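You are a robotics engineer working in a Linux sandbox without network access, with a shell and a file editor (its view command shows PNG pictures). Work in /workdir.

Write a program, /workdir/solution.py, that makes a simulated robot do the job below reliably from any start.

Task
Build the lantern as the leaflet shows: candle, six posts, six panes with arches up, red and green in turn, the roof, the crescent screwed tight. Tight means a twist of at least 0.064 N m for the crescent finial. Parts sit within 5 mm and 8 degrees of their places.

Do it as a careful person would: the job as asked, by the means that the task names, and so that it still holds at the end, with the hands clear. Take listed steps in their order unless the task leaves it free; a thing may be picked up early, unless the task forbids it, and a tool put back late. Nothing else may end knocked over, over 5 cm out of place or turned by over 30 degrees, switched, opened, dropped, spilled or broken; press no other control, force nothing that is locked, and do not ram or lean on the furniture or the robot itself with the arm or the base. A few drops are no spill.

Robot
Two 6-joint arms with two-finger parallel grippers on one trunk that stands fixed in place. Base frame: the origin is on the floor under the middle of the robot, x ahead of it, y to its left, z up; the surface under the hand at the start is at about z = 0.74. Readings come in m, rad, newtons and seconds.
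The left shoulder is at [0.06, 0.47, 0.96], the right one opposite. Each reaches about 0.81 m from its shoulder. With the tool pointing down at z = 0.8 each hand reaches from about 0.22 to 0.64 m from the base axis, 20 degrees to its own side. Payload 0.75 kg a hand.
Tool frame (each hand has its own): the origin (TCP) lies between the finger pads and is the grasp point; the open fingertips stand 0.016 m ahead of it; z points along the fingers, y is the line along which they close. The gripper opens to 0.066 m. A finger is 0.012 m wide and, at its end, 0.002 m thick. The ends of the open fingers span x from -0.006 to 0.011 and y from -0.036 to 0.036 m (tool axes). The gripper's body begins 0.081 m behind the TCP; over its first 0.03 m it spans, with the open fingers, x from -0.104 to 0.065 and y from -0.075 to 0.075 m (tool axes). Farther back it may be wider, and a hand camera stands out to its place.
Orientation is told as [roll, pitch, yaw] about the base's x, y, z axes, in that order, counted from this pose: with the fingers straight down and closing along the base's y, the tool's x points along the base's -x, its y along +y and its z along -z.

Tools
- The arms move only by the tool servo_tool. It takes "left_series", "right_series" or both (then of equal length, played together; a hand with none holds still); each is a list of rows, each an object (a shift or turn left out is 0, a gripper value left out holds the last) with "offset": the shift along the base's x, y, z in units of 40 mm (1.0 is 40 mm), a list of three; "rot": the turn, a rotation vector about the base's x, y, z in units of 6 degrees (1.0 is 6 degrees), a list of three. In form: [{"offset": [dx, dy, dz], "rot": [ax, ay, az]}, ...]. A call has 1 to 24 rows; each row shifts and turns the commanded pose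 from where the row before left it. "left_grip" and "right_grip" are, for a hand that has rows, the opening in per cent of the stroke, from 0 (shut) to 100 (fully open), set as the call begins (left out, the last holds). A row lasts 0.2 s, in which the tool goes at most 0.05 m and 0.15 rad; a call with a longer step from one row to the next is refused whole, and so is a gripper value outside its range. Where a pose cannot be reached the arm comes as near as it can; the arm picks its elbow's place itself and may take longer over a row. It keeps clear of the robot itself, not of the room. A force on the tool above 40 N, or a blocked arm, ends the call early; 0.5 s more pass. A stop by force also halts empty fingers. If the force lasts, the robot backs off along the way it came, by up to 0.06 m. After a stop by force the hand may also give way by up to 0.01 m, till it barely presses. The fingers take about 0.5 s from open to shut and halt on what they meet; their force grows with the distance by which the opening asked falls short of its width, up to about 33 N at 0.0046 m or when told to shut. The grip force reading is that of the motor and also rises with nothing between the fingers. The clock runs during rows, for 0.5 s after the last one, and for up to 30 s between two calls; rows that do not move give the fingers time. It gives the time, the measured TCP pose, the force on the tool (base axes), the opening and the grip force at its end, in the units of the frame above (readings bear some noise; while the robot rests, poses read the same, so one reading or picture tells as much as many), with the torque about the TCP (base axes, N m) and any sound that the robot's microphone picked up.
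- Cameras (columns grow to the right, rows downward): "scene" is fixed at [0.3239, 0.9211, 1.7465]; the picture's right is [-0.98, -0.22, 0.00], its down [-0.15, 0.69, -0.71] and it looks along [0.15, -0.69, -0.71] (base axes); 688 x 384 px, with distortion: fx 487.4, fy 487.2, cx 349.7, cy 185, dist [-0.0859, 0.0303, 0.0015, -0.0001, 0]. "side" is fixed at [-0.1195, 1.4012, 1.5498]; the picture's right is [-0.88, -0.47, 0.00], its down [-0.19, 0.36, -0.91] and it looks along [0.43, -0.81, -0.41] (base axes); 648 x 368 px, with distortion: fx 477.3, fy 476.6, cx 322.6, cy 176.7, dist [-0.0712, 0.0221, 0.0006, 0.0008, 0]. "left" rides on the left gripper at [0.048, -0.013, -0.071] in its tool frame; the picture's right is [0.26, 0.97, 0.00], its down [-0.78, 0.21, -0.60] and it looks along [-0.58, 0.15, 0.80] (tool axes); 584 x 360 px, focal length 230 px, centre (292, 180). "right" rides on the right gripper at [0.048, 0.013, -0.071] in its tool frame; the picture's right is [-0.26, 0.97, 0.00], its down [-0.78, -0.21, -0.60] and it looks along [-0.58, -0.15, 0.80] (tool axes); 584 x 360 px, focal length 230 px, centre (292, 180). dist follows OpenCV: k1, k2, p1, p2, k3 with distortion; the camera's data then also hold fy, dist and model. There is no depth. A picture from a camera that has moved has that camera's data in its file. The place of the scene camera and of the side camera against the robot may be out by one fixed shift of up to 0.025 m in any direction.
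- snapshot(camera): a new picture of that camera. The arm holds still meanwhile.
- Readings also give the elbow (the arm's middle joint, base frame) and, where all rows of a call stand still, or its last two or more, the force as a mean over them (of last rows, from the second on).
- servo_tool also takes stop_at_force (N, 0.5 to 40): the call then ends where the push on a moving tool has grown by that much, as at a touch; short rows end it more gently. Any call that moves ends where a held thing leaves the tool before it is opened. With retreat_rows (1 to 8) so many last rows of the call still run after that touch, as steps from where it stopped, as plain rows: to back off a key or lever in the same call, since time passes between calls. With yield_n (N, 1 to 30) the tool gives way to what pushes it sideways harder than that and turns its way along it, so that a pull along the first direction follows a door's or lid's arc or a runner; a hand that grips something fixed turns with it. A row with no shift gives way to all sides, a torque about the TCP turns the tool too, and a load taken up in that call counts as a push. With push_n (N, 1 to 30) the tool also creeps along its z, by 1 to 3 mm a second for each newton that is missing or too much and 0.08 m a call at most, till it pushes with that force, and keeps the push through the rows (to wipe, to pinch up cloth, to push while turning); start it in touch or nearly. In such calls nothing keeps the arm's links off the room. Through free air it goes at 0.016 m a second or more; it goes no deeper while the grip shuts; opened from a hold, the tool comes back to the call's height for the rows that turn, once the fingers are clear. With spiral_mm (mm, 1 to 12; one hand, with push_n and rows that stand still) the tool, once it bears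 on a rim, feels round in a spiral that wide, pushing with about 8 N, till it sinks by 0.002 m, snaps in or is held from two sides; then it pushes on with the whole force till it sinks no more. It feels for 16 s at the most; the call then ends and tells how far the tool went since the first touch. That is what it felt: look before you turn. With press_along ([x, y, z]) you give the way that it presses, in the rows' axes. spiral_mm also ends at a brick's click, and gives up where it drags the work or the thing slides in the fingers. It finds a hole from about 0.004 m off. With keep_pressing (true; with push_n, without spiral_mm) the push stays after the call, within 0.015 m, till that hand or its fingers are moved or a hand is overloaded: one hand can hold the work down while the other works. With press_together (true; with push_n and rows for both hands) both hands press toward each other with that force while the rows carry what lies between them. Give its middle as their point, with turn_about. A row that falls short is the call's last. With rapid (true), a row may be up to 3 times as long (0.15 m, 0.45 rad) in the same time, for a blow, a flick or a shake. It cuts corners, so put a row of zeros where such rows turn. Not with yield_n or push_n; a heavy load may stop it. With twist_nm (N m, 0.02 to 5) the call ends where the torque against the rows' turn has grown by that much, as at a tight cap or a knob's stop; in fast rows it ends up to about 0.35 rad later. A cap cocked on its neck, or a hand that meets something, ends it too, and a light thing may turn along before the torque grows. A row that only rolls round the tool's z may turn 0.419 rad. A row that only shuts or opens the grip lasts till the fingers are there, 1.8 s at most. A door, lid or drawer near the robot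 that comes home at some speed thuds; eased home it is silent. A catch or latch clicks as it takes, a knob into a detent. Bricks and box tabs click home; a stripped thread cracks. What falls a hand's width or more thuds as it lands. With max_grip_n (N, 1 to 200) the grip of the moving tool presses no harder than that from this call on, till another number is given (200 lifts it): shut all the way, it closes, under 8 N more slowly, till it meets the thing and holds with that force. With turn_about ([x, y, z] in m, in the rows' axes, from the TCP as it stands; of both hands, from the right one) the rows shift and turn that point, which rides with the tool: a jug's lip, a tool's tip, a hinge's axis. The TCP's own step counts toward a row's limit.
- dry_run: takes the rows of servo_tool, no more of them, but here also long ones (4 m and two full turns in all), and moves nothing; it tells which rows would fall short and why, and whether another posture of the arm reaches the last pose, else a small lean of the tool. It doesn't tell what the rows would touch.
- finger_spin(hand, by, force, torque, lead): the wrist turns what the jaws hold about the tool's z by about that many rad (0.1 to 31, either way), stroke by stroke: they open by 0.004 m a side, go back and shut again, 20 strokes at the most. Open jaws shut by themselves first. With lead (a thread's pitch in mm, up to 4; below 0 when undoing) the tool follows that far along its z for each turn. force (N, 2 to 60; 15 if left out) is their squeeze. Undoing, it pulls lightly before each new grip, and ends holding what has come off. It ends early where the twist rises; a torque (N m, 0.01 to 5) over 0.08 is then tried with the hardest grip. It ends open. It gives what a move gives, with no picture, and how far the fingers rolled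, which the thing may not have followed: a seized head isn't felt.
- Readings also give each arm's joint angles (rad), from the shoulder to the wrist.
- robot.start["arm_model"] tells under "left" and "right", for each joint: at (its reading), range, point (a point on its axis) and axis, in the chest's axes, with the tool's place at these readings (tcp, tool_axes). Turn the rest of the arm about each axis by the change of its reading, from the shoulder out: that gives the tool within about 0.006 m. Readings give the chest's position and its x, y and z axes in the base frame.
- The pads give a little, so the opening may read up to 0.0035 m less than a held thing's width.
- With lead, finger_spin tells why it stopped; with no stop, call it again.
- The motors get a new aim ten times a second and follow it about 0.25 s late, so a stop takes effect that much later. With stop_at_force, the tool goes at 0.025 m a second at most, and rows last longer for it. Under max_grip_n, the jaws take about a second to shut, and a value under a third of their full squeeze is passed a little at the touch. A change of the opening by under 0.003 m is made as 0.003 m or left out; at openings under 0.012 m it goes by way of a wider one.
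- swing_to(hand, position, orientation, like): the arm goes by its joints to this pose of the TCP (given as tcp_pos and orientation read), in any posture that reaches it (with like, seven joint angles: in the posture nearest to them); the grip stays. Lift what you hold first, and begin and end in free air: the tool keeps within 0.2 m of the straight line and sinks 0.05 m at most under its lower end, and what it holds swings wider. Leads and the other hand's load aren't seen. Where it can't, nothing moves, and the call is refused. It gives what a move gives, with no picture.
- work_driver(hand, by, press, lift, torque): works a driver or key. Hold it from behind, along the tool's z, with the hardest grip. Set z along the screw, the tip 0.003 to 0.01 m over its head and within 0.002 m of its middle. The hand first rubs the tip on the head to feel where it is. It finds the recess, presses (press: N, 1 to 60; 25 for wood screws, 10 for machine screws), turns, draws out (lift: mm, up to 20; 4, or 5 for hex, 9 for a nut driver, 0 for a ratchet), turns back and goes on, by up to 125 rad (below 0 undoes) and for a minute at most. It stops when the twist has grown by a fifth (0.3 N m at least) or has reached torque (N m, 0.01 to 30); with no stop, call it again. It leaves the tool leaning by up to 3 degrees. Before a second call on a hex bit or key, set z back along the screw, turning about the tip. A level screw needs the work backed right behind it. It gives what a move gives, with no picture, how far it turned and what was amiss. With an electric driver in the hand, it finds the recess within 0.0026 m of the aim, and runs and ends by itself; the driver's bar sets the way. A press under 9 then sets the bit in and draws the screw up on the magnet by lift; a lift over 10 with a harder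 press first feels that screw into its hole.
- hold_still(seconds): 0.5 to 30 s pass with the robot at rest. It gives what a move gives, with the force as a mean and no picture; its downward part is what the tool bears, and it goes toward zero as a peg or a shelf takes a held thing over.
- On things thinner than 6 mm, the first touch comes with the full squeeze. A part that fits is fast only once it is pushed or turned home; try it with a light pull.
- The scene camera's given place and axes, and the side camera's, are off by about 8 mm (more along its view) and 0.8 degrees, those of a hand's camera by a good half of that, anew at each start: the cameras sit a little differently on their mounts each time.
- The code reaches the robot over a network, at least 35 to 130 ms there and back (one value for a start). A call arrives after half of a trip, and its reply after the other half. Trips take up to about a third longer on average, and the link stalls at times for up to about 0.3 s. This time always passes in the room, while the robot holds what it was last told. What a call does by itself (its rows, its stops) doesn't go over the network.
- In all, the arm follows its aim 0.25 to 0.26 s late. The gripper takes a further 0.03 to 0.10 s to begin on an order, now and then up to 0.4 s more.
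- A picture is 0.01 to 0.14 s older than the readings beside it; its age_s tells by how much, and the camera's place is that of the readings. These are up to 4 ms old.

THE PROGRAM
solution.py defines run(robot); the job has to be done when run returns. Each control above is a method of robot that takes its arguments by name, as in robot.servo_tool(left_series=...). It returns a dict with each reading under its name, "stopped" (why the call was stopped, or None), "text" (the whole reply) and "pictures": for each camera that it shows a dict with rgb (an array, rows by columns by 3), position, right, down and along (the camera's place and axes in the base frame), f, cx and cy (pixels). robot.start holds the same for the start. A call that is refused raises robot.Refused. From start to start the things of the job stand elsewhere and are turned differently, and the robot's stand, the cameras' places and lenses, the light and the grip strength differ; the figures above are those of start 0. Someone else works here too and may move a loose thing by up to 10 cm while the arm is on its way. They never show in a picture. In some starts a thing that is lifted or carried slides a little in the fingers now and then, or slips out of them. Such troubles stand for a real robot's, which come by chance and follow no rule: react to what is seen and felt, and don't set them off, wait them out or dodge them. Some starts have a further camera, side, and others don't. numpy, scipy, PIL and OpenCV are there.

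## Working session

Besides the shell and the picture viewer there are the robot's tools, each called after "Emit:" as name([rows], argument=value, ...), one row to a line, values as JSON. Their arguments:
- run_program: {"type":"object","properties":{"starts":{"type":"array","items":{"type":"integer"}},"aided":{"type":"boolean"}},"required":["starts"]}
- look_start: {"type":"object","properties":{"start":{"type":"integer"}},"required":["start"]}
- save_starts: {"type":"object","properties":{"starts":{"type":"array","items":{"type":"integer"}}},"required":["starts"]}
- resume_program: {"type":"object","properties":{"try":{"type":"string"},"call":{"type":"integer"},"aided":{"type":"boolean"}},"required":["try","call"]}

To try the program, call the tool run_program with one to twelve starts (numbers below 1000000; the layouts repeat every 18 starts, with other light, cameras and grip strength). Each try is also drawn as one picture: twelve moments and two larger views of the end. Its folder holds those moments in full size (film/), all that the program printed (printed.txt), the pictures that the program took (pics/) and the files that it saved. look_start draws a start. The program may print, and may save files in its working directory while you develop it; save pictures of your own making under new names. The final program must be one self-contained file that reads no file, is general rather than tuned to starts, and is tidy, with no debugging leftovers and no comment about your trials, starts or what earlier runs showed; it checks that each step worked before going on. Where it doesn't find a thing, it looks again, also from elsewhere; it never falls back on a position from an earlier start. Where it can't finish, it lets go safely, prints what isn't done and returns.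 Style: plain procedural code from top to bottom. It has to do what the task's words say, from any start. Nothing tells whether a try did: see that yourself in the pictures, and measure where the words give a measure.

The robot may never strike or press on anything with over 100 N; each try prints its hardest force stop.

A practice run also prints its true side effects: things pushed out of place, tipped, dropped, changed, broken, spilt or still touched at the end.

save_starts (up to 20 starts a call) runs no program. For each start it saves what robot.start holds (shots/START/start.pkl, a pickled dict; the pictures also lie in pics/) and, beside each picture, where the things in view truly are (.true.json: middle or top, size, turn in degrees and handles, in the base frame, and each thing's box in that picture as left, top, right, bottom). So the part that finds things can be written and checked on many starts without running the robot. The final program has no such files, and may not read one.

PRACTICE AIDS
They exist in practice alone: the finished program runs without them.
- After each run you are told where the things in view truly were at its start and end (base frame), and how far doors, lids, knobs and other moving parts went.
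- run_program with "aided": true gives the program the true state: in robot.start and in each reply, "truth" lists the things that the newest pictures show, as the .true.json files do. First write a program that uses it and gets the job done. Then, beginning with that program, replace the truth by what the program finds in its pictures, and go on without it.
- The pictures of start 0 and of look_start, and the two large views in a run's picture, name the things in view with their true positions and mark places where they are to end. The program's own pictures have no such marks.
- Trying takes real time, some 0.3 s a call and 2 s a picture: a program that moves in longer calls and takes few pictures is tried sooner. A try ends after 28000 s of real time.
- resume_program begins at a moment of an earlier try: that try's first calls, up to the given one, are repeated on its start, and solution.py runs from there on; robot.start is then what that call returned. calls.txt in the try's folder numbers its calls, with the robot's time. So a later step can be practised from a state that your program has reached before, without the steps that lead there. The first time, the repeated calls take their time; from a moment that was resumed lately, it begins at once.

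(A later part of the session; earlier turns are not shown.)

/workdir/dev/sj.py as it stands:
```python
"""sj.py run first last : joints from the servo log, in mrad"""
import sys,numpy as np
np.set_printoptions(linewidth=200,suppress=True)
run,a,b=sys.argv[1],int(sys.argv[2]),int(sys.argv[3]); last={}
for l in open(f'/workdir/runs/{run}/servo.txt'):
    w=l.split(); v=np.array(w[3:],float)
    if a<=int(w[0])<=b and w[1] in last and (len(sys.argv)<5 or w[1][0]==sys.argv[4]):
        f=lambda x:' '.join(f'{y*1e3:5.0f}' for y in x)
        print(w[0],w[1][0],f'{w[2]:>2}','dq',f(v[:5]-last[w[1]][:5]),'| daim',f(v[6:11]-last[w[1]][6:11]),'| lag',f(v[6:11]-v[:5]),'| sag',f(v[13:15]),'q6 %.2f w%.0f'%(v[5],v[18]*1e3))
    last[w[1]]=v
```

Emit:
run_program(starts=[198,199,200,201,202,203,204,205,206,207,208,209], aided=true)

```text
start 198: the program ran to its end; ended at 1311 s after 1012 calls; force stops 0; side effects: none; picture: runs/039_start198/film.png
truly, at the start (base frame, m): lantern base middle [0.56, 0.064, 0.768], turned -80.0 degrees; battery candle middle [0.387, 0.159, 0.785], turned -122.0 degrees; brass post middle [0.406, 0.338, 0.817], turned -91.0 degrees; red pane middle [0.435, -0.15, 0.816], turned -91.0 degrees; brass post middle [0.406, 0.278, 0.817], turned -91.0 degrees; green pane middle [0.51, -0.15, 0.816], turned -91.0 degrees; brass post middle [0.405, 0.218, 0.817], turned -91.0 degrees; red pane middle [0.585, -0.151, 0.816], turned -91.0 degrees; brass post middle [0.466, 0.337, 0.817], turned -91.0 degrees; green pane middle [0.434, -0.235, 0.816], turned -91.0 degrees; brass post middle [0.466, 0.277, 0.817], turned -91.0 degrees; red pane middle [0.509, -0.235, 0.816], turned -91.0 degrees; brass post middle [0.465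, 0.217, 0.817], turned -91.0 degrees; green pane middle [0.584, -0.236, 0.816], turned -91.0 degrees; lantern roof middle [0.611, 0.302, 0.796], turned 69.0 degrees; crescent finial middle [0.411, -0.042, 0.761], turned -140.0 degrees
truly, at the end (base frame, m): lantern base middle [0.428, 0.088, 0.768], turned -66.0 degrees; battery candle middle [0.429, 0.088, 0.798], turned 172.0 degrees; brass post middle [0.36, 0.095, 0.821], turned -121.0 degrees; red pane middle [0.421, 0.029, 0.82], turned 174.0 degrees; brass post middle [0.388, 0.032, 0.821], turned -115.0 degrees; green pane middle [0.475, 0.054, 0.82], turned -126.0 degrees; brass post middle [0.496, 0.081, 0.821], turned -121.0 degrees; red pane middle [0.382, 0.122, 0.82], turned -126.0 degrees; brass post middle [0.4, 0.15, 0.821], turned -94.0 degrees; green pane middle [0.374, 0.064, 0.82], turned 115.0 degrees; brass post middle [0.467, 0.143, 0.821], turned -94.0 degrees; red pane middle [0.481, 0.112, 0.82], turned -65.0 degrees; brass post middle [0.456, 0.025, 0.821], turned -125.0 degrees; green pane middle [0.433, 0.146, 0.82], turned -6.0 degrees; lantern roof middle [0.427, 0.088, 0.911], turned 54.0 degrees; crescent finial middle [0.427, 0.088, 0.972], turned -24.0 degrees
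The lantern is built.

start 199: the program ran to its end; ended at 1455 s after 1164 calls; force stops 0; side effects: none; picture: runs/039_start199/film.png
truly, at the start (base frame, m): lantern base middle [0.533, 0.114, 0.768], turned -93.0 degrees; battery candle middle [0.349, 0.17, 0.785], turned -36.0 degrees; brass post middle [0.371, 0.412, 0.817], turned -93.0 degrees; red pane middle [0.382, -0.077, 0.816], turned -93.0 degrees; brass post middle [0.368, 0.352, 0.817], turned -93.0 degrees; green pane middle [0.457, -0.08, 0.816], turned -93.0 degrees; brass post middle [0.365, 0.292, 0.817], turned -93.0 degrees; red pane middle [0.532, -0.083, 0.816], turned -93.0 degrees; brass post middle [0.431, 0.409, 0.817], turned -93.0 degrees; green pane middle [0.379, -0.162, 0.816], turned -93.0 degrees; brass post middle [0.428, 0.349, 0.817], turned -93.0 degrees; red pane middle [0.454, -0.165, 0.816], turned -93.0 degrees; brass post middle [0.425, 0.289, 0.817], turned -93.0 degrees; green pane middle [0.529, -0.168, 0.816], turned -93.0 degrees; lantern roof middle [0.568, 0.461, 0.796], turned -20.0 degrees; crescent finial middle [0.585, -0.048, 0.761], turned -117.0 degrees
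truly, at the end (base frame, m): lantern base middle [0.402, 0.107, 0.768], turned -92.0 degrees; battery candle middle [0.402, 0.107, 0.797], turned 36.0 degrees; brass post middle [0.345, 0.143, 0.821], turned -155.0 degrees; red pane middle [0.435, 0.156, 0.82], turned -32.0 degrees; brass post middle [0.342, 0.075, 0.821], turned -123.0 degrees; green pane middle [0.37, 0.058, 0.82], turned -32.0 degrees; brass post middle [0.4, 0.039, 0.821], turned -117.0 degrees; red pane middle [0.429, 0.055, 0.82], turned -152.0 degrees; brass post middle [0.404, 0.174, 0.822], turned -130.0 degrees; green pane middle [0.461, 0.104, 0.82], turned -92.0 degrees; brass post middle [0.463, 0.139, 0.821], turned -92.0 degrees; red pane middle [0.344, 0.109, 0.82], turned -92.0 degrees; brass post middle [0.46, 0.071, 0.821], turned -113.0 degrees; green pane middle [0.375, 0.159, 0.82], turned -153.0 degrees; lantern roof middle [0.403, 0.107, 0.911], turned -33.0 degrees; crescent finial middle [0.403, 0.107, 0.972], turned -18.0 degrees
The lantern is built.

start 200: the program ran to its end; ended at 1271 s after 1003 calls; force stops 0; side effects: none; picture: runs/039_start200/film.png
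truly, at the start (base frame, m): lantern base middle [0.546, 0.086, 0.768], turned -87.0 degrees; battery candle middle [0.328, 0.202, 0.785], turned 64.0 degrees; brass post middle [0.311, 0.401, 0.817], turned -92.0 degrees; red pane middle [0.326, -0.087, 0.816], turned -92.0 degrees; brass post middle [0.309, 0.341, 0.817], turned -92.0 degrees; green pane middle [0.401, -0.09, 0.816], turned -92.0 degrees; brass post middle [0.306, 0.281, 0.817], turned -92.0 degrees; red pane middle [0.476, -0.093, 0.816], turned -92.0 degrees; brass post middle [0.371, 0.399, 0.817], turned -92.0 degrees; green pane middle [0.323, -0.172, 0.816], turned -92.0 degrees; brass post middle [0.369, 0.339, 0.817], turned -92.0 degrees; red pane middle [0.397, -0.175, 0.816], turned -92.0 degrees; brass post middle [0.366, 0.279, 0.817], turned -92.0 degrees; green pane middle [0.472, -0.178, 0.816], turned -92.0 degrees; lantern roof middle [0.505, 0.394, 0.796], turned 70.0 degrees; crescent finial middle [0.577, -0.133, 0.761], turned -154.0 degrees
truly, at the end (base frame, m): lantern base middle [0.336, 0.053, 0.768], turned -70.0 degrees; battery candle middle [0.336, 0.053, 0.798], turned 24.0 degrees; brass post middle [0.312, 0.117, 0.821], turned -130.0 degrees; red pane middle [0.391, 0.073, 0.82], turned -70.0 degrees; brass post middle [0.379, 0.105, 0.821], turned -102.0 degrees; green pane middle [0.346, 0.111, 0.82], turned -10.0 degrees; brass post middle [0.403, 0.041, 0.821], turned -99.0 degrees; red pane middle [0.292, 0.089, 0.82], turned -130.0 degrees; brass post middle [0.268, 0.064, 0.821], turned -165.0 degrees; green pane middle [0.379, 0.016, 0.82], turned -130.0 degrees; brass post middle [0.292, 0.0, 0.821], turned -166.0 degrees; red pane middle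 [0.325, -0.005, 0.82], turned 170.0 degrees; brass post middle [0.359, -0.011, 0.821], turned -131.0 degrees; green pane middle [0.281, 0.033, 0.82], turned -70.0 degrees; lantern roof middle [0.335, 0.053, 0.911], turned 51.0 degrees; crescent finial middle [0.335, 0.053, 0.972], turned -29.0 degrees
The lantern is built.

start 201: the program ran to its end; ended at 1251 s after 926 calls; force stops 0; side effects: none; picture: runs/039_start201/film.png
truly, at the start (base frame, m): lantern base middle [0.483, -0.008, 0.768], turned -91.0 degrees; battery candle middle [0.309, 0.048, 0.785], turned 37.0 degrees; brass post middle [0.312, 0.284, 0.817], turned -91.0 degrees; red pane middle [0.339, -0.203, 0.816], turned -91.0 degrees; brass post middle [0.311, 0.224, 0.817], turned -91.0 degrees; green pane middle [0.414, -0.204, 0.816], turned -91.0 degrees; brass post middle [0.31, 0.164, 0.817], turned -91.0 degrees; red pane middle [0.489, -0.205, 0.816], turned -91.0 degrees; brass post middle [0.372, 0.284, 0.817], turned -91.0 degrees; green pane middle [0.338, -0.288, 0.816], turned -91.0 degrees; brass post middle [0.371, 0.224, 0.817], turned -91.0 degrees; red pane middle [0.413, -0.289, 0.816], turned -91.0 degrees; brass post middle [0.37, 0.164, 0.817], turned -91.0 degrees; green pane middle [0.488, -0.29, 0.816], turned -91.0 degrees; lantern roof middle [0.544, 0.173, 0.796], turned -180.0 degrees; crescent finial middle [0.412, -0.135, 0.761], turned 14.0 degrees
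truly, at the end (base frame, m): lantern base middle [0.338, 0.024, 0.768], turned -73.0 degrees; battery candle middle [0.339, 0.025, 0.797], turned -17.0 degrees; brass post middle [0.319, 0.089, 0.822], turned -108.0 degrees; red pane middle [0.395, 0.042, 0.82], turned 108.0 degrees; brass post middle [0.385, 0.074, 0.821], turned -101.0 degrees; green pane middle [0.382, -0.016, 0.82], turned -133.0 degrees; brass post middle [0.405, 0.009, 0.821], turned -29.0 degrees; red pane middle [0.296, 0.065, 0.82], turned -133.0 degrees; brass post middle [0.273, 0.039, 0.822], turned -127.0 degrees; green pane middle [0.352, 0.082, 0.82], turned -12.0 degrees; brass post middle [0.292, -0.026, 0.821], turned -123.0 degrees; red pane middle [0.325, -0.033, 0.82], turned 167.0 degrees; brass post middle [0.359, -0.041, 0.821], turned -66.0 degrees; green pane middle [0.282, 0.007, 0.82], turned -73.0 degrees; lantern roof middle [0.34, 0.023, 0.911], turned 167.0 degrees; crescent finial middle [0.34, 0.023, 0.972], turned -34.0 degrees
The lantern is built.

start 202: the program ran to its end; ended at 1335 s after 1063 calls; force stops 0; side effects: none; picture: runs/039_start202/film.png
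truly, at the start (base frame, m): lantern base middle [0.551, 0.004, 0.768], turned 154.0 degrees; battery candle middle [0.382, 0.102, 0.785], turned 132.0 degrees; brass post middle [0.335, 0.327, 0.817], turned -90.0 degrees; red pane middle [0.367, -0.16, 0.816], turned -90.0 degrees; brass post middle [0.335, 0.267, 0.817], turned -90.0 degrees; green pane middle [0.442, -0.16, 0.816], turned -90.0 degrees; brass post middle [0.334, 0.207, 0.817], turned -90.0 degrees; red pane middle [0.517, -0.16, 0.816], turned -90.0 degrees; brass post middle [0.395, 0.327, 0.817], turned -90.0 degrees; green pane middle [0.367, -0.245, 0.816], turned -90.0 degrees; brass post middle [0.395, 0.267, 0.817], turned -90.0 degrees; red pane middle [0.442, -0.245, 0.816], turned -90.0 degrees; brass post middle [0.394, 0.207, 0.817], turned -90.0 degrees; green pane middle [0.517, -0.245, 0.816], turned -90.0 degrees; lantern roof middle [0.537, 0.334, 0.796], turned -78.0 degrees; crescent finial middle [0.353, -0.07, 0.761], turned -177.0 degrees
truly, at the end (base frame, m): lantern base middle [0.374, 0.066, 0.768], turned 169.0 degrees; battery candle middle [0.374, 0.066, 0.797], turned 76.0 degrees; brass post middle [0.352, 0.13, 0.821], turned -100.0 degrees; red pane middle [0.33, 0.104, 0.82], turned 49.0 degrees; brass post middle [0.419, 0.118, 0.821], turned -96.0 degrees; green pane middle [0.419, 0.027, 0.82], turned -131.0 degrees; brass post middle [0.441, 0.054, 0.821], turned -96.0 degrees; red pane middle [0.363, 0.008, 0.82], turned 170.0 degrees; brass post middle [0.308, 0.077, 0.822], turned -135.0 degrees; green pane middle [0.319, 0.046, 0.82], turned -71.0 degrees; brass post middle [0.33, 0.014, 0.822], turned -129.0 degrees; red pane middle [0.43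, 0.085, 0.82], turned -71.0 degrees; brass post middle [0.397, 0.001, 0.821], turned -130.0 degrees; green pane middle [0.386, 0.123, 0.82], turned -11.0 degrees; lantern roof middle [0.376, 0.066, 0.911], turned -131.0 degrees; crescent finial middle [0.376, 0.066, 0.972], turned -27.0 degrees
The lantern is built.

start 203: the program ran to its end; ended at 1282 s after 958 calls; force stops 0; side effects: none; picture: runs/039_start203/film.png
truly, at the start (base frame, m): lantern base middle [0.528, 0.005, 0.768], turned -177.0 degrees; battery candle middle [0.381, 0.125, 0.785], turned 152.0 degrees; brass post middle [0.345, 0.34, 0.817], turned -90.0 degrees; red pane middle [0.378, -0.148, 0.816], turned -90.0 degrees; brass post middle [0.345, 0.28, 0.817], turned -90.0 degrees; green pane middle [0.453, -0.148, 0.816], turned -90.0 degrees; brass post middle [0.345, 0.22, 0.817], turned -90.0 degrees; red pane middle [0.528, -0.147, 0.816], turned -90.0 degrees; brass post middle [0.405, 0.34, 0.817], turned -90.0 degrees; green pane middle [0.378, -0.233, 0.816], turned -90.0 degrees; brass post middle [0.405, 0.28, 0.817], turned -90.0 degrees; red pane middle [0.453, -0.233, 0.816], turned -90.0 degrees; brass post middle [0.405, 0.22, 0.817], turned -90.0 degrees; green pane middle [0.528, -0.232, 0.816], turned -90.0 degrees; lantern roof middle [0.547, 0.25, 0.796], turned 97.0 degrees; crescent finial middle [0.351, -0.035, 0.761], turned 48.0 degrees
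truly, at the end (base frame, m): lantern base middle [0.394, 0.073, 0.768], turned 179.0 degrees; battery candle middle [0.393, 0.073, 0.797], turned 45.0 degrees; brass post middle [0.36, 0.133, 0.821], turned -120.0 degrees; red pane middle [0.393, 0.015, 0.82], turned -1.0 degrees; brass post middle [0.429, 0.13, 0.822], turned -124.0 degrees; green pane middle [0.444, 0.042, 0.82], turned -121.0 degrees; brass post middle [0.462, 0.072, 0.821], turned -61.0 degrees; red pane middle [0.343, 0.103, 0.82], turned -121.0 degrees; brass post middle [0.325, 0.074, 0.821], turned -128.0 degrees; green pane middle [0.342, 0.044, 0.82], turned 119.0 degrees; brass post middle [0.358, 0.015, 0.821], turned -124.0 degrees; red pane middle [0.445, 0.102, 0.82], turned -61.0 degrees; brass post middle [0.426, 0.015, 0.822], turned -90.0 degrees; green pane middle [0.395, 0.132, 0.82], turned -1.0 degrees; lantern roof middle [0.394, 0.073, 0.911], turned 59.0 degrees; crescent finial middle [0.394, 0.073, 0.972], turned -27.0 degrees
The lantern is built.

start 204: the program ran to its end; ended at 1475 s after 1184 calls; force stops 0; side effects: none; picture: runs/039_start204/film.png
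truly, at the start (base frame, m): lantern base middle [0.546, 0.03, 0.768], turned 41.0 degrees; battery candle middle [0.317, 0.094, 0.785], turned -89.0 degrees; brass post middle [0.344, 0.322, 0.817], turned -90.0 degrees; red pane middle [0.38, -0.165, 0.816], turned -90.0 degrees; brass post middle [0.345, 0.262, 0.817], turned -90.0 degrees; green pane middle [0.455, -0.165, 0.816], turned -90.0 degrees; brass post middle [0.345, 0.202, 0.817], turned -90.0 degrees; red pane middle [0.53, -0.164, 0.816], turned -90.0 degrees; brass post middle [0.404, 0.323, 0.817], turned -90.0 degrees; green pane middle [0.38, -0.25, 0.816], turned -90.0 degrees; brass post middle [0.405, 0.263, 0.817], turned -90.0 degrees; red pane middle [0.455, -0.25, 0.816], turned -90.0 degrees; brass post middle [0.405, 0.203, 0.817], turned -90.0 degrees; green pane middle [0.53, -0.249, 0.816], turned -90.0 degrees; lantern roof middle [0.573, 0.325, 0.796], turned -179.0 degrees; crescent finial middle [0.596, -0.135, 0.761], turned -57.0 degrees
truly, at the end (base frame, m): lantern base middle [0.391, 0.066, 0.768], turned 56.0 degrees; battery candle middle [0.388, 0.063, 0.799], turned 62.0 degrees; brass post middle [0.361, 0.127, 0.821], turned -123.0 degrees; red pane middle [0.343, 0.099, 0.82], turned 56.0 degrees; brass post middle [0.429, 0.123, 0.821], turned -95.0 degrees; green pane middle [0.44, 0.032, 0.82], turned -125.0 degrees; brass post middle [0.459, 0.061, 0.821], turned -101.0 degrees; red pane middle [0.387, 0.007, 0.82], turned 176.0 degrees; brass post middle [0.323, 0.071, 0.821], turned -127.0 degrees; green pane middle [0.338, 0.041, 0.82], turned 116.0 degrees; brass post middle [0.353, 0.009, 0.821], turned -128.0 degrees; red pane middle [0.444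, 0.092, 0.82], turned -64.0 degrees; brass post middle [0.421, 0.005, 0.821], turned -128.0 degrees; green pane middle [0.396, 0.124, 0.82], turned -4.0 degrees; lantern roof middle [0.391, 0.066, 0.911], turned 176.0 degrees; crescent finial middle [0.391, 0.066, 0.972], turned -27.0 degrees
The lantern is built.

start 205: the program ran to its end; ended at 1404 s after 1132 calls; force stops 0; side effects: none; picture: runs/039_start205/film.png
truly, at the start (base frame, m): lantern base middle [0.472, -0.009, 0.768], turned -90.0 degrees; battery candle middle [0.278, 0.038, 0.785], turned -101.0 degrees; brass post middle [0.297, 0.28, 0.817], turned -90.0 degrees; red pane middle [0.33, -0.207, 0.816], turned -90.0 degrees; brass post middle [0.297, 0.22, 0.817], turned -90.0 degrees; green pane middle [0.405, -0.207, 0.816], turned -90.0 degrees; brass post middle [0.297, 0.16, 0.817], turned -90.0 degrees; red pane middle [0.48, -0.207, 0.816], turned -90.0 degrees; brass post middle [0.357, 0.281, 0.817], turned -90.0 degrees; green pane middle [0.331, -0.292, 0.816], turned -90.0 degrees; brass post middle [0.357, 0.221, 0.817], turned -90.0 degrees; red pane middle [0.406, -0.292, 0.816], turned -90.0 degrees; brass post middle [0.357, 0.161, 0.817], turned -90.0 degrees; green pane middle [0.481, -0.292, 0.816], turned -90.0 degrees; lantern roof middle [0.533, 0.205, 0.796], turned 100.0 degrees; crescent finial middle [0.339, -0.109, 0.761], turned -47.0 degrees
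truly, at the end (base frame, m): lantern base middle [0.326, 0.016, 0.768], turned -72.0 degrees; battery candle middle [0.326, 0.016, 0.798], turned -143.0 degrees; brass post middle [0.306, 0.08, 0.822], turned -133.0 degrees; red pane middle [0.383, 0.034, 0.82], turned 108.0 degrees; brass post middle [0.372, 0.066, 0.822], turned -72.0 degrees; green pane middle [0.369, -0.024, 0.82], turned -132.0 degrees; brass post middle [0.393, 0.002, 0.821], turned -126.0 degrees; red pane middle [0.285, 0.054, 0.82], turned -132.0 degrees; brass post middle [0.261, 0.031, 0.822], turned -128.0 degrees; green pane middle [0.339, 0.074, 0.82], turned -12.0 degrees; brass post middle [0.281, -0.034, 0.821], turned -125.0 degrees; red pane middle [0.314, -0.042, 0.82], turned 168.0 degrees; brass post middle [0.347, -0.049, 0.821], turned -87.0 degrees; green pane middle [0.271, -0.002, 0.82], turned -72.0 degrees; lantern roof middle [0.328, 0.014, 0.911], turned 48.0 degrees; crescent finial middle [0.328, 0.014, 0.972], turned -37.0 degrees
The lantern is built.

start 206: the program ran to its end; ended at 1289 s after 1016 calls; force stops 0; side effects: none; picture: runs/039_start206/film.png
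truly, at the start (base frame, m): lantern base middle [0.537, 0.008, 0.768], turned 47.0 degrees; battery candle middle [0.384, 0.357, 0.785], turned -16.0 degrees; brass post middle [0.336, 0.297, 0.817], turned -89.0 degrees; red pane middle [0.374, -0.191, 0.816], turned -89.0 degrees; brass post middle [0.337, 0.237, 0.817], turned -89.0 degrees; green pane middle [0.449, -0.19, 0.816], turned -89.0 degrees; brass post middle [0.337, 0.177, 0.817], turned -89.0 degrees; red pane middle [0.524, -0.189, 0.816], turned -89.0 degrees; brass post middle [0.396, 0.297, 0.817], turned -89.0 degrees; green pane middle [0.375, -0.276, 0.816], turned -89.0 degrees; brass post middle [0.397, 0.237, 0.817], turned -89.0 degrees; red pane middle [0.45, -0.275, 0.816], turned -89.0 degrees; brass post middle [0.397, 0.177, 0.817], turned -89.0 degrees; green pane middle [0.525, -0.274, 0.816], turned -89.0 degrees; lantern roof middle [0.564, 0.326, 0.796], turned 19.0 degrees; crescent finial middle [0.586, -0.219, 0.761], turned 178.0 degrees
truly, at the end (base frame, m): lantern base middle [0.366, 0.038, 0.768], turned 53.0 degrees; battery candle middle [0.366, 0.038, 0.797], turned 97.0 degrees; brass post middle [0.298, 0.046, 0.821], turned -123.0 degrees; red pane middle [0.319, 0.074, 0.82], turned -126.0 degrees; brass post middle [0.325, -0.017, 0.821], turned -96.0 degrees; green pane middle [0.413, 0.003, 0.82], turned -127.0 degrees; brass post middle [0.432, 0.03, 0.822], turned -126.0 degrees; red pane middle [0.358, -0.02, 0.82], turned 174.0 degrees; brass post middle [0.339, 0.101, 0.821], turned -125.0 degrees; green pane middle [0.373, 0.097, 0.82], turned -6.0 degrees; brass post middle [0.406, 0.091, 0.822], turned -121.0 degrees; red pane middle [0.419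, 0.06, 0.82], turned -67.0 degrees; brass post middle [0.393, -0.025, 0.821], turned -91.0 degrees; green pane middle [0.312, 0.016, 0.82], turned -67.0 degrees; lantern roof middle [0.365, 0.038, 0.911], turned -7.0 degrees; crescent finial middle [0.365, 0.038, 0.972], turned -32.0 degrees
The lantern is built.

start 207: the program ran to its end; ended at 765 s after 484 calls; force stops 0; side effects: none; picture: runs/039_start207/film.png
truly, at the start (base frame, m): lantern base middle [0.475, 0.027, 0.768], turned -90.0 degrees; battery candle middle [0.361, 0.122, 0.785], turned -178.0 degrees; brass post middle [0.302, 0.318, 0.817], turned -90.0 degrees; red pane middle [0.332, -0.17, 0.816], turned -90.0 degrees; brass post middle [0.302, 0.258, 0.817], turned -90.0 degrees; green pane middle [0.407, -0.17, 0.816], turned -90.0 degrees; brass post middle [0.301, 0.198, 0.817], turned -90.0 degrees; red pane middle [0.482, -0.171, 0.816], turned -90.0 degrees; brass post middle [0.362, 0.318, 0.817], turned -90.0 degrees; green pane middle [0.331, -0.255, 0.816], turned -90.0 degrees; brass post middle [0.362, 0.258, 0.817], turned -90.0 degrees; red pane middle [0.406, -0.255, 0.816], turned -90.0 degrees; brass post middle [0.361, 0.198, 0.817], turned -90.0 degrees; green pane middle [0.481, -0.256, 0.816], turned -90.0 degrees; lantern roof middle [0.481, 0.287, 0.796], turned -180.0 degrees; crescent finial middle [0.401, -0.098, 0.761], turned -168.0 degrees
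truly, at the end (base frame, m): lantern base middle [0.347, 0.054, 0.768], turned -90.0 degrees; battery candle middle [0.346, 0.054, 0.797], turned 106.0 degrees; brass post middle [0.302, 0.319, 0.817], turned -86.0 degrees; red pane middle [0.332, -0.17, 0.816], turned -90.0 degrees; brass post middle [0.288, 0.02, 0.821], turned -118.0 degrees; green pane middle [0.407, -0.17, 0.816], turned -90.0 degrees; brass post middle [0.347, -0.014, 0.821], turned -91.0 degrees; red pane middle [0.482, -0.171, 0.816], turned -90.0 degrees; brass post middle [0.347, 0.122, 0.821], turned -120.0 degrees; green pane middle [0.331, -0.255, 0.816], turned -90.0 degrees; brass post middle [0.406, 0.087, 0.821], turned -119.0 degrees; red pane middle [0.406, -0.255, 0.816], turned -90.0 degrees; brass post middle [0.406, 0.019, 0.821], turned -90.0 degrees; green pane middle [0.481, -0.256, 0.816], turned -90.0 degrees; lantern roof middle [0.481, 0.287, 0.796], turned -180.0 degrees; crescent finial middle [0.4, -0.098, 0.761], turned -168.0 degrees
The lantern is not finished: the post is nowhere to be seen. Not built in: roof, crescent, pane 0, pane 1, post 2, pane 2, pane 3, pane 4, pane 5.

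start 208: the program ran to its end; ended at 1407 s after 1009 calls; force stops 0; side effects: none; picture: runs/039_start208/film.png
truly, at the start (base frame, m): lantern base middle [0.49, 0.054, 0.768], turned 165.0 degrees; battery candle middle [0.273, 0.184, 0.785], turned -42.0 degrees; brass post middle [0.303, 0.385, 0.817], turned -91.0 degrees; red pane middle [0.332, -0.103, 0.816], turned -91.0 degrees; brass post middle [0.303, 0.325, 0.817], turned -91.0 degrees; green pane middle [0.407, -0.104, 0.816], turned -91.0 degrees; brass post middle [0.302, 0.265, 0.817], turned -91.0 degrees; red pane middle [0.482, -0.105, 0.816], turned -91.0 degrees; brass post middle [0.363, 0.384, 0.817], turned -91.0 degrees; green pane middle [0.331, -0.188, 0.816], turned -91.0 degrees; brass post middle [0.363, 0.324, 0.817], turned -91.0 degrees; red pane middle [0.406, -0.189, 0.816], turned -91.0 degrees; brass post middle [0.362, 0.264, 0.817], turned -91.0 degrees; green pane middle [0.481, -0.19, 0.816], turned -91.0 degrees; lantern roof middle [0.548, 0.42, 0.796], turned 17.0 degrees; crescent finial middle [0.32, 0.035, 0.779], turned -91.0 degrees
truly, at the end (base frame, m): lantern base middle [0.355, 0.063, 0.768], turned 167.0 degrees; battery candle middle [0.355, 0.063, 0.797], turned -175.0 degrees; brass post middle [0.336, 0.128, 0.822], turned -103.0 degrees; red pane middle [0.411, 0.08, 0.82], turned -73.0 degrees; brass post middle [0.4, 0.113, 0.822], turned -101.0 degrees; green pane middle [0.398, 0.023, 0.82], turned -133.0 degrees; brass post middle [0.422, 0.048, 0.821], turned -104.0 degrees; red pane middle [0.312, 0.104, 0.82], turned -133.0 degrees; brass post middle [0.29, 0.079, 0.822], turned -134.0 degrees; green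 pane middle [0.299, 0.045, 0.82], turned -73.0 degrees; brass post middle [0.309, 0.014, 0.822], turned -131.0 degrees; red pane middle [0.342, 0.006, 0.82], turned -13.0 degrees; brass post middle [0.375, -0.002, 0.821], turned -105.0 degrees; green pane middle [0.369, 0.12, 0.82], turned -13.0 degrees; lantern roof middle [0.358, 0.062, 0.911], turned -14.0 degrees; crescent finial middle [0.358, 0.062, 0.972], turned 150.0 degrees
The lantern is built.

start 209: the program ran to its end; ended at 1317 s after 1026 calls; force stops 0; side effects: none; picture: runs/039_start209/film.png
truly, at the start (base frame, m): lantern base middle [0.591, 0.056, 0.768], turned -2.0 degrees; battery candle middle [0.376, 0.158, 0.785], turned 103.0 degrees; brass post middle [0.395, 0.39, 0.817], turned -90.0 degrees; red pane middle [0.428, -0.098, 0.816], turned -90.0 degrees; brass post middle [0.395, 0.33, 0.817], turned -90.0 degrees; green pane middle [0.503, -0.098, 0.816], turned -90.0 degrees; brass post middle [0.395, 0.27, 0.817], turned -90.0 degrees; red pane middle [0.578, -0.097, 0.816], turned -90.0 degrees; brass post middle [0.455, 0.39, 0.817], turned -90.0 degrees; green pane middle [0.428, -0.183, 0.816], turned -90.0 degrees; brass post middle [0.455, 0.33, 0.817], turned -90.0 degrees; red pane middle [0.503, -0.183, 0.816], turned -90.0 degrees; brass post middle [0.455, 0.27, 0.817], turned -90.0 degrees; green pane middle [0.578, -0.182, 0.816], turned -90.0 degrees; lantern roof middle [0.61, 0.286, 0.796], turned 119.0 degrees; crescent finial middle [0.423, -0.004, 0.761], turned 86.0 degrees
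truly, at the end (base frame, m): lantern base middle [0.434, 0.137, 0.768], turned -8.0 degrees; battery candle middle [0.434, 0.138, 0.797], turned -40.0 degrees; brass post middle [0.408, 0.201, 0.821], turned -103.0 degrees; red pane middle [0.387, 0.174, 0.82], turned -128.0 degrees; brass post middle [0.475, 0.191, 0.821], turned -97.0 degrees; green pane middle [0.379, 0.114, 0.82], turned -68.0 degrees; brass post middle [0.501, 0.128, 0.821], turned -98.0 degrees; red pane middle [0.426, 0.081, 0.82], turned -8.0 degrees; brass post middle [0.366, 0.146, 0.821], turned -133.0 degrees; green pane middle [0.479, 0.101, 0.82], turned -128.0 degrees; brass post middle [0.392, 0.083, 0.821], turned -104.0 degrees; red pane middle [0.488, 0.159, 0.82], turned -68.0 degrees; brass post middle [0.459, 0.074, 0.821], turned -102.0 degrees; green pane middle [0.441, 0.196, 0.82], turned -8.0 degrees; lantern roof middle [0.434, 0.137, 0.911], turned 112.0 degrees; crescent finial middle [0.434, 0.137, 0.972], turned -18.0 degrees
The lantern is built.
```

```bash
cd /workdir; for r in runs/039*; do echo "== $r"; grep -E "TROUBLE|LOST|STOPPED|SOUND|not seen|regrip|TRUTH candle|tight|straight|back" $r/log.txt | grep -v CHECKP | cut -c1-150; done
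```

```text
== runs/039_start198
[ 108.7 c68] TRUTH candle [0.561, 0.063] can r1 z798 t2
[ 108.7 c68] TRUTH candle [0.561, 0.063] can r1 z798 t2
[ 837.7 c654] TRUTH candle [0.428, 0.088] can r1 z798 t2
[ 837.7 c654] TRUTH candle [0.428, 0.088] can r1 z798 t2
[1258.3 c958] tight 0.05 -0.2
[1264.3 c966]   regrip 4.7
[1269.5 c971]   back -0.2 -0.17
[1271.9 c975] straightened -0.1 0.06
[1284.8 c991] tight 0.02 -0.2
[1290.9 c999]   back -0.2 -0.05
[1293.1 c1003] straightened 0.0 0.0
[1302.0 c1010] TRUTH candle [0.428, 0.088] can r1 z798 t2
[1302.0 c1010] TRUTH candle [0.428, 0.088] can r1 z798 t2
== runs/039_start199
[ 110.0 c70] TRUTH candle [0.533, 0.114] can r0 z797 t0
[ 110.0 c70] TRUTH candle [0.533, 0.114] can r0 z797 t0
[ 227.9 c178] TROUBLE install the post does not go into its seat
[ 331.8 c290] TROUBLE install the post does not go into its seat
[ 966.5 c819] TRUTH candle [0.402, 0.107] can r0 z797 t0
[ 966.5 c819] TRUTH candle [0.402, 0.107] can r0 z797 t0
[ 974.4 c823] not seen before the grip: roof
[ 974.4 c824] TROUBLE install the roof is not where it was
[1427.1 c1143] tight 0.1 -0.14
[1432.9 c1151]   back -0.14 -0.05
[1434.9 c1155] straightened -0.01 0.0
[1446.5 c1162] TRUTH candle [0.402, 0.107] can r0 z797 t0
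[1446.5 c1162] TRUTH candle [0.402, 0.107] can r0 z797 t0
== runs/039_start200
[ 110.0 c71] TRUTH candle [0.546, 0.086] can r1 z798 t1
[ 110.0 c71] TRUTH candle [0.546, 0.086] can r1 z798 t1
[ 837.9 c689] TRUTH candle [0.336, 0.053] can r1 z798 t1
[ 837.9 c689] TRUTH candle [0.336, 0.053] can r1 z798 t1
[ 979.1 c784]   regrip 4.6
[1244.1 c981] tight 0.1 -0.1
[1251.2 c990]   back -0.1 0.0
[1253.2 c994] straightened 0.01 -0.0
[1262.2 c1001] TRUTH candle [0.336, 0.053] can r0 z798 t1
[1262.2 c1001] TRUTH candle [0.336, 0.053] can r0 z798 t1
== runs/039_start201
[ 118.3 c74] TRUTH candle [0.483, -0.008] can r1 z798 t1
[ 118.3 c74] TRUTH candle [0.483, -0.008] can r1 z798 t1
[ 808.0 c626] TRUTH candle [0.338, 0.024] can r1 z797 t1
[ 808.0 c626] TRUTH candle [0.338, 0.024] can r1 z797 t1
[1211.3 c901] tight 0.67 -0.25
[1218.7 c910]   back -0.25 0.0
[1220.7 c914] straightened 0.0 0.0
[1232.1 c921] TRUTH candle [0.338, 0.024] can r1 z797 t1
[1232.1 c921] TRUTH candle [0.338, 0.024] can r1 z797 t1
== runs/039_start202
[ 120.6 c81] TRUTH candle [0.551, 0.004] can r0 z797 t0
[ 120.6 c81] TRUTH candle [0.551, 0.004] can r0 z797 t0
[ 143.8 c99] STOPPED servo_tool stopped in row 3 (left hand): the held thing left the tool; the commanded pose is now the measured one
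[ 146.2 c100] TROUBLE move_base stopped in row 3 (left hand): the held thing left the tool; the commanded pose is now the measured one
[ 884.0 c717] TRUTH candle [0.374, 0.066] can r0 z797 t0
[ 884.0 c717] TRUTH candle [0.374, 0.066] can r0 z797 t0
[1298.0 c1028]   regrip 4.8
[1307.9 c1040] tight 0.49 -0.11
[1315.6 c1050]   back -0.11 0.01
[1317.5 c1054] straightened -0.01 0.0
[1326.9 c1061] TRUTH candle [0.374, 0.066] can r0 z797 t0
[1326.9 c1061] TRUTH candle [0.374, 0.066] can r0 z797 t0
== runs/039_start203
[ 113.3 c70] TRUTH candle [0.528, 0.005] can r0 z797 t1
[ 113.3 c70] TRUTH candle [0.528, 0.005] can r0 z797 t1
[ 855.6 c651] TRUTH candle [0.394, 0.073] can r1 z797 t1
[ 855.6 c651] TRUTH candle [0.394, 0.073] can r1 z797 t1
[1249.0 c936] tight -0.21 -0.21
[1255.2 c944]   back -0.21 -0.03
[1257.5 c948] straightened 0.0 -0.0
[1272.3 c956] TRUTH candle [0.394, 0.073] can r1 z797 t1
[1272.3 c956] TRUTH candle [0.394, 0.073] can r1 z797 t1
== runs/039_start204
[ 115.0 c69] TRUTH candle [0.546, 0.03] can r1 z798 t2
[ 115.0 c69] TRUTH candle [0.546, 0.03] can r1 z798 t2
[ 643.4 c530] TROUBLE install the red pane does not go into its seat
[1010.7 c845] TRUTH candle [0.391, 0.066] can r4 z799 t9
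[1010.7 c845] TRUTH candle [0.391, 0.066] can r4 z799 t9
[1027.7 c856] STOPPED servo_tool stopped in row 6 (left hand): the held thing left the tool; the commanded pose is now the measured one
[1027.7 c856] SOUND ['heard: thud']
[1031.1 c857] TROUBLE install stopped in row 6 (left hand): the held thing left the tool; the commanded pose is now the measured one
[1032.9 c859] LOST roof
[1436.1 c1150]   regrip 4.9
[1446.5 c1162] tight 0.22 -0.11
[1454.1 c1171]   back -0.11 -0.03
[1456.5 c1175] straightened -0.0 0.0
[1467.0 c1182] TRUTH candle [0.391, 0.066] can r4 z799 t9
[1467.0 c1182] TRUTH candle [0.391, 0.066] can r4 z799 t9
== runs/039_start205
[ 114.9 c74] TRUTH candle [0.472, -0.009] can r0 z798 t0
[ 114.9 c74] TRUTH candle [0.472, -0.009] can r0 z798 t0
[ 827.8 c705] TROUBLE install the red pane does not go into its seat
[ 948.4 c805] TRUTH candle [0.326, 0.016] can r0 z798 t0
[ 948.4 c805] TRUTH candle [0.326, 0.016] can r0 z798 t0
[ 996.8 c843] TROUBLE start_thread no grip on the crescent is within reach
[1005.8 c850] TROUBLE start_thread no grip on the crescent is within reach
[1012.0 c855] TROUBLE start_thread no grip on the crescent is within reach
[1236.3 c1001]   regrip 5.1
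[1377.9 c1110] tight 0.26 -0.19
[1386.3 c1120]   back -0.19 -0.03
[1388.4 c1124] straightened -0.0 0.0
[1394.7 c1130] TRUTH candle [0.326, 0.016] can r0 z798 t0
[1394.7 c1130] TRUTH candle [0.326, 0.016] can r0 z798 t0
== runs/039_start206
[ 111.4 c73] TRUTH candle [0.537, 0.008] can r1 z797 t0
[ 111.4 c73] TRUTH candle [0.537, 0.008] can r1 z797 t0
[ 846.0 c694] TRUTH candle [0.366, 0.038] can r0 z797 t0
[ 846.0 c694] TRUTH candle [0.366, 0.038] can r0 z797 t0
[ 930.2 c753] TROUBLE start_thread the left hand missed the crescent
[1262.3 c995] tight 0.15 -0.22
[1268.1 c1003]   back -0.22 -0.03
[1270.0 c1007] straightened -0.0 -0.0
[1280.8 c1014] TRUTH candle [0.366, 0.038] can r0 z797 t0
[1280.8 c1014] TRUTH candle [0.366, 0.038] can r0 z797 t0
== runs/039_start207
[ 108.0 c67] TRUTH candle [0.475, 0.027] can r1 z798 t0
[ 108.0 c67] TRUTH candle [0.475, 0.027] can r1 z798 t0
[ 362.9 c268] STOPPED servo_tool stopped in row 4 (left hand): the held thing left the tool; the commanded pose is now the measured one
[ 365.6 c269] TROUBLE install stopped in row 4 (left hand): the held thing left the tool; the commanded pose is now the measured one
[ 367.4 c271] LOST post 2
[ 459.6 c322] TROUBLE install the post is nowhere to be seen
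[ 557.1 c374] TROUBLE install the post is nowhere to be seen
[ 652.5 c426] TROUBLE install the post is nowhere to be seen
[ 748.6 c478] TROUBLE install the post is nowhere to be seen
== runs/039_start208
[ 179.4 c76] TROUBLE survey the crescent is nowhere to be seen
[ 307.0 c151] TRUTH candle [0.49, 0.054] can r1 z797 t0
[ 307.0 c151] TRUTH candle [0.49, 0.054] can r1 z797 t0
[ 989.6 c705] TRUTH candle [0.355, 0.064] can r1 z797 t0
[ 989.6 c705] TRUTH candle [0.355, 0.064] can r1 z797 t0
[1382.5 c988] tight -0.03 -0.07
[1388.7 c996]   back -0.07 -0.04
[1390.9 c1000] straightened -0.02 0.0
[1399.5 c1007] TRUTH candle [0.355, 0.063] can r0 z797 t0
[1399.5 c1007] TRUTH candle [0.355, 0.063] can r0 z797 t0
== runs/039_start209
[ 125.4 c84] TRUTH candle [0.591, 0.056] can r1 z797 t1
[ 125.4 c84] TRUTH candle [0.591, 0.056] can r1 z797 t1
[ 859.4 c681] TRUTH candle [0.433, 0.138] can r0 z797 t1
[ 859.4 c681] TRUTH candle [0.433, 0.138] can r0 z797 t1
[ 872.8 c692] STOPPED servo_tool stopped in row 6 (left hand): the held thing left the tool; the commanded pose is now the measured one
[ 872.8 c692] SOUND ['heard: thud']
[ 876.1 c693] TROUBLE install stopped in row 6 (left hand): the held thing left the tool; the commanded pose is now the measured one
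[ 877.9 c695] LOST roof
[1120.0 c862]   regrip 4.9
[1288.7 c1004] tight -0.13 -0.11
[1295.5 c1013]   back -0.1 -0.0
[1297.8 c1017] straightened -0.0 0.0
[1308.4 c1024] TRUTH candle [0.434, 0.137] can r1 z797 t1
[1308.4 c1024] TRUTH candle [0.434, 0.137] can r1 z797 t1
```

```bash
cd /workdir; sed -n '/CHECKPOINT survey/,/CHECKPOINT candle/p' runs/039_start204/log.txt | cut -c1-140; grep -n "candle" runs/039_start204/log.txt | tail -12 | cut -c1-140
```

```text
[  52.0 c28] CHECKPOINT survey call 28
[  52.0 c28] endings candle {'left': [0.39, 0.46, 0.6], 'right': [1.18, 1.33, 1.42]}
[  65.7 c30]   shot 15 left candle 0.75/76/s1.8
[  65.7 c30] pick candle left lean 0.59 [ 1.95 -0.   40.32] [-0.77  0.85  1.25 -0.49  1.47  2.43]
[  75.1 c33]   shot 16 left candle 0.71/92/s0.9
[  80.0 c37] at grip candle [ 1.78  0.81  2.95 -6.26 10.01  0.63]
[  81.2 c38] gripped 36.7 38.0
[  82.6 c40]   shot 17 left candle 0.63/83/s0.9
[  82.6 c40] insert candle left [-0.69  0.89  1.14 -0.22  0.53  0.19]
[  90.3 c43]   shot 18 left base 0.71/238/s1.0
[  90.3 c43]   shot 18 left candle 0.70/83/s1.2
[  94.7 c45]   shot 19 right base 0.82/365/s2.0
[  94.7 c45]   shot 19 right candle 0.78/70/s1.6
[  97.1 c48]   shot 20 left base 0.70/231/s2.1
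[  97.1 c48]   shot 20 left candle 0.71/83/s0.6
[  97.1 c49]   shot 21 right base 0.82/350/s1.2
[  97.1 c49]   shot 21 right candle 0.77/68/s0.9
[  98.8 c50] hover candle [ 0.46 -0.2   9.58]
[ 101.8 c53]   feel 0 [ 0.08 -0.78  9.31] [ 0.64 -0.1   5.98]
[ 104.9 c56]   feel 0 [0.42 0.27 5.7 ] [-0.22  0.14  4.59]
[ 105.9 c57]   feel 1 [-0.22  0.14  4.59] [-0.73  0.08  4.2 ]
[ 108.9 c60]   feel 2 [-0.64  0.11  3.77] [-0.48  0.13  3.55]
[ 109.9 c61]   down [-1.11 -0.05  2.24] [-9.1, 7.8, 7.5]
[ 110.9 c62]   wiggle [-2.12 -0.14  1.44]
[ 110.9 c63]   shot 22 left base 0.70/226/s1.1
[ 110.9 c63]   shot 22 left candle 0.67/64/s1.5
[ 110.9 c64]   shot 23 right base 0.83/343/s1.3
[ 110.9 c64]   shot 23 right candle 0.78/50/s1.0
[ 110.9 c64]   seen [-1.56 -0.29  1.68]
[ 115.0 c68]   shot 24 right base 0.83/398/s0.7
[ 115.0 c68]   shot 24 right candle 0.79/74/s2.1
[ 115.0 c69]   shot 25 left base 0.75/302/s0.8
[ 115.0 c69]   shot 25 left candle 0.70/74/s0.6
[ 115.0 c69] TRUTH candle [0.546, 0.03] can r1 z798 t2
[ 115.0 c69] seat candle [ 0.59 -0.03  1.65 16.46 28.2   0.04]
[ 115.0 c69] TRUTH candle [0.546, 0.03] can r1 z798 t2
[ 115.0 c69] seat candle [ 0.59 -0.03  1.65 16.46 28.2   0.04]
[ 115.0 c69] CHECKPOINT candle call 69
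666:[1004.5 c842]   shot 211 left candle X0.42/34/s1.6
683:[1010.7 c845]   shot 213 right candle 0.78/65/s3.3 MOVED
696:[1010.7 c845] TRUTH candle [0.391, 0.066] can r4 z799 t9
697:[1010.7 c845] seat candle [ -0.6   -0.78   2.72  55.99 -61.92  -0.09]
698:[1010.7 c845] TRUTH candle [0.391, 0.066] can r4 z799 t9
699:[1010.7 c845] seat candle [ -0.6   -0.78   2.72  55.99 -61.92  -0.09]
999:[1462.0 c1179]   shot 278 left candle none
1017:[1467.0 c1182]   shot 280 right candle none
1031:[1467.0 c1182] TRUTH candle [0.391, 0.066] can r4 z799 t9
1032:[1467.0 c1182] seat candle [ -0.59  -0.8    2.72  55.66 -61.87  -0.09]
1033:[1467.0 c1182] TRUTH candle [0.391, 0.066] can r4 z799 t9
1034:[1467.0 c1182] seat candle [ -0.59  -0.8    2.72  55.66 -61.87  -0.09]
```

```bash
cd /workdir; for s in 204 207 209 202; do echo == $s; grep -B9 -A14 "STOPPED" runs/039_start$s/log.txt | cut -c1-130 | grep -v "TROUBLE" | head -26; done; python3 dev/sj.py 039_start207 265 271;
```

```text
== 204
[1010.7 c845] seat pane 0 [ -0.43  -0.76  -0.41 -20.92  -2.39 -14.79]
[1010.7 c845] endings roof {'left': [0.02, 0.03, 0.09], 'right': [0.19, 0.42, 0.45]}
[1014.8 c847]   shot 214 left roof 0.74/279/s1.4
[1014.8 c847] pick roof left lean 0.2 [ 1.17 -0.68 79.94] [-0.23  0.63  1.42 -0.15  0.88  0.25]
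[1018.6 c849]   shot 215 left roof 0.72/302/s1.2
[1021.3 c851] at grip roof [ 0.03 -0.39 -0.34 -1.93  4.74  3.88]
[1022.3 c852] gripped 24.8 25.2
[1023.8 c854]   shot 216 left roof 0.67/212/s0.7
[1023.8 c854] insert roof left [-0.88  0.46  1.3  -0.01  1.17 -0.38]
[1027.7 c856] STOPPED servo_tool stopped in row 6 (left hand): the held thing left the tool; the commanded pose is now the measure
[1027.7 c856] SOUND ['heard: thud']
[1032.9 c859] LOST roof
[1037.0 c862]   shot 217 left base 0.69/263/s1.2
[1037.0 c862] endings roof {'left': [0.02, 0.03, 0.09], 'right': [0.19, 0.4, 0.45]}
[1046.2 c868] detect roof 0.75
[1052.9 c870]   shot 221 left roof 0.73/305/s1.0
[1052.9 c870] pick roof left lean 0.2 [ 1.17 -0.68 79.94] [-0.44  0.68  1.33 -0.12  0.91  0.13]
[1055.7 c872]   shot 222 left roof 0.72/305/s0.5
[1060.5 c876] at grip roof [ 0.22  0.53  0.53  2.63  3.61 -3.98]
[1061.5 c877] gripped 24.8 25.2
[1063.1 c879]   shot 223 left roof 0.70/211/s0.3
[1063.1 c879] insert roof left [-0.88  0.46  1.31 -0.02  1.17 -0.38]
[1067.3 c881]   shot 224 left base none
== 207
[ 350.3 c260] seat post 5 [-0.05  0.1   0.07  0.81  0.89 -0.  ]
[ 350.3 c260] endings post 2 {'left': [0.0, 0.02, 0.02], 'right': [0.09, 0.27, 0.27]}
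[ 355.4 c262]   shot 85 left post rack 0.82/128/s1.9
[ 355.4 c262]   shot 85 left post 2 0.89/60/s0.5
[ 355.4 c262] pick post 2 left lean 0.01 [  2.6  -1.5 107. ] [-0.57  0.01  2.26  0.03  0.88 -0.1 ]
[ 359.1 c264]   shot 86 left post rack 0.82/163/s1.0
[ 359.1 c264]   shot 86 left post 2 0.89/44/s0.7
[ 361.8 c266] at grip post 2 [-0.25 -0.03 -0.5  -1.51 -0.89 -1.37]
[ 362.9 c267] gripped 10.6 12.0
[ 362.9 c268] STOPPED servo_tool stopped in row 4 (left hand): the held thing left the tool; the commanded pose is now the measure
[ 367.4 c271] LOST post 2
[ 371.3 c274]   shot 87 left base 0.77/443/s0.9
[ 371.3 c274] endings post 2 {'left': [0.0, 0.02, 0.02], 'right': [0.09, 0.27, 0.27]}
[ 381.3 c280] detect post 2 0
[ 392.9 c286] detect post 2 0.45
[ 402.6 c292] detect post 2 0.44
[ 414.6 c298] detect post 2 0.48
[ 425.0 c304] detect post 2 0.44
[ 436.8 c310] detect post 2 0.42
[ 447.6 c316] detect post 2 0.37
[ 459.6 c322] detect post 2 0.55
[ 467.8 c326]   shot 112 left base 0.80/397/s1.7
== 209
[ 859.4 c681] seat pane 4 [ 1.    0.34 -0.41 21.54  4.15 -2.64]
[ 859.4 c681] endings roof {'left': [0.02, 0.03, 0.08], 'right': [2.71]}
[ 864.0 c683]   shot 202 left roof 0.71/380/s2.0
[ 864.0 c683] pick roof left lean 0.4 [-0.3   0.18 80.04] [-0.3   0.7   1.34 -0.12  0.74  0.31]
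[ 866.7 c685]   shot 203 left roof 0.73/266/s1.0
[ 870.2 c688] at grip roof [ 0.77  0.36  0.51 -0.62  4.85 -0.03]
[ 871.2 c689] gripped 25.2 25.2
[ 872.8 c691]   shot 204 left roof 0.71/197/s0.5
[ 872.8 c691] insert roof left [-0.74  0.29  1.63  0.07  0.85 -0.13]
[ 872.8 c692] STOPPED servo_tool stopped in row 6 (left hand): the held thing left the tool; the commanded pose is now the measure
[ 872.8 c692] SOUND ['heard: thud']
[ 877.9 c695] LOST roof
[ 881.8 c698]   shot 205 left base 0.69/240/s0.5
[ 881.8 c698] endings roof {'left': [0.02, 0.03, 0.08], 'right': [2.7]}
[ 890.2 c704] detect roof 0.77
[ 896.7 c706]   shot 209 left roof 0.73/285/s0.8
[ 896.7 c706] pick roof left lean 0.2 [ 1.17 -0.68 79.94] [-0.3   0.7   1.3  -0.02  0.97  0.16]
[ 900.1 c708]   shot 210 left roof 0.74/301/s1.4
[ 904.5 c712] at grip roof [-1.05 -0.2  -0.02 -0.11  2.02 -7.64]
[ 905.4 c713] gripped 25.2 25.2
[ 906.8 c715]   shot 211 left roof 0.70/220/s0.7
[ 906.8 c715] insert roof left [-0.74  0.41  1.39  0.04  1.17 -0.11]
[ 910.3 c717]   shot 212 left base none
== 202
[ 133.5 c89] gripped 9.4 9.3
[ 135.7 c91] drawn [-1.55 -0.59  1.08] [ -2.36  -0.53  -4.46 -11.32   9.99  -5.39] [19.4, -21.4, -11.9]
[ 136.8 c92] drawn [-1.81 -1.41  0.66] [ -5.06  -2.06  -1.99  -6.34   9.07 -23.53] [19.2, -21.1, -11.1]
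[ 138.0 c93] drawn [-2.83 -1.19  0.77] [ -8.31  -4.99   1.07  -8.92  10.71 -30.63] [20.1, -18.8, -11.4]
[ 139.1 c94] drawn [-2.26 -1.45 -0.21] [-10.6   -5.08  -0.51 -19.14  12.5  -25.11] [19.5, -19.9, -11.1]
[ 140.3 c95] drawn [-3.21 -0.58 -0.5 ] [-13.2   -9.03   8.7  -14.51   7.5  -34.68] [18.5, -16.9, -12.1]
[ 141.4 c96] drawn [-1.17 -1.21 -1.33] [-15.33  -5.46   3.62 -19.94  11.28 -32.69] [16.6, -13.2, -10.5]
[ 142.6 c97] drawn [-2.53 -0.08 -1.68] [-16.19  -8.48  13.68 -14.76   2.1  -40.51] [19.7, -16.2, -10.2]
[ 143.8 c98] drawn [-0.59 -0.36 -2.89] [-17.1   -3.74  11.   -14.68   2.7  -44.31] [19.3, -18.0, -9.9]
[ 143.8 c99] STOPPED servo_tool stopped in row 3 (left hand): the held thing left the tool; the commanded pose is now the measured
[ 153.4 c107]   shot 28 left base X0.27/573/s2.9
[ 157.6 c109]   shot 29 left base X0.26/530/s1.4
[ 161.9 c111]   shot 30 left base X0.31/434/s2.4
[ 167.8 c113]   shot 31 left base X0.28/516/s3.3
[ 177.2 c119] detect base 0.81
[ 182.5 c121]   shot 35 left base 0.77/453/s1.4
[ 182.5 c122]   shot 36 left base 0.77/467/s0.3
[ 182.5 c122] base at [np.float64(0.625), np.float64(0.657)]
[ 182.5 c122] building place [372.    72.   752.96] [np.float64(0.506), np.float64(0.625)]
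[ 182.5 c122] base grip left [-0.78  0.93  1.02 -0.23  1.11  0.82]
[ 187.9 c124]   shot 37 left base 0.75/438/s0.9
[ 192.5 c128] at grip base [-0.06 -0.66  0.78 -1.32 -1.66  6.57]
[ 193.4 c129] gripped 9.4 9.3
265 l  3 dq    -1    12    32     6   -51 | daim    -2    15    29     8   -49 | lag    -4    -2     2     1    -1 | sag    -0    -2 q6 -0.10 w28
266 l  4 dq    -4    64    39     2  -101 | daim    -1    64    41     0  -103 | lag    -2    -2     4    -1    -3 | sag     0    -3 q6 -0.11 w28
267 l  1 dq    -0    -0     2     0    -1 | daim     0     0     0     0     0 | lag    -1    -2     2    -1    -2 | sag     0    -3 q6 -0.10 w11
269 l  4 dq     0   -64   -43    -0   110 | daim     1   -79   -47    -0   112 | lag    -0   -17    -2    -2    -0 | sag     0    -3 q6 -0.10 w0
270 l  2 dq     0    -0     1     0    -0 | daim     0     1    -0    -0     1 | lag    -0   -15    -3    -2     1 | sag     0    -3 q6 -0.10 w0
271 l  1 dq    -0    -0     0     0     0 | daim     0     0     0     0     0 | lag    -0   -15    -3    -2     1 | sag     0    -3 q6 -0.11 w0
```

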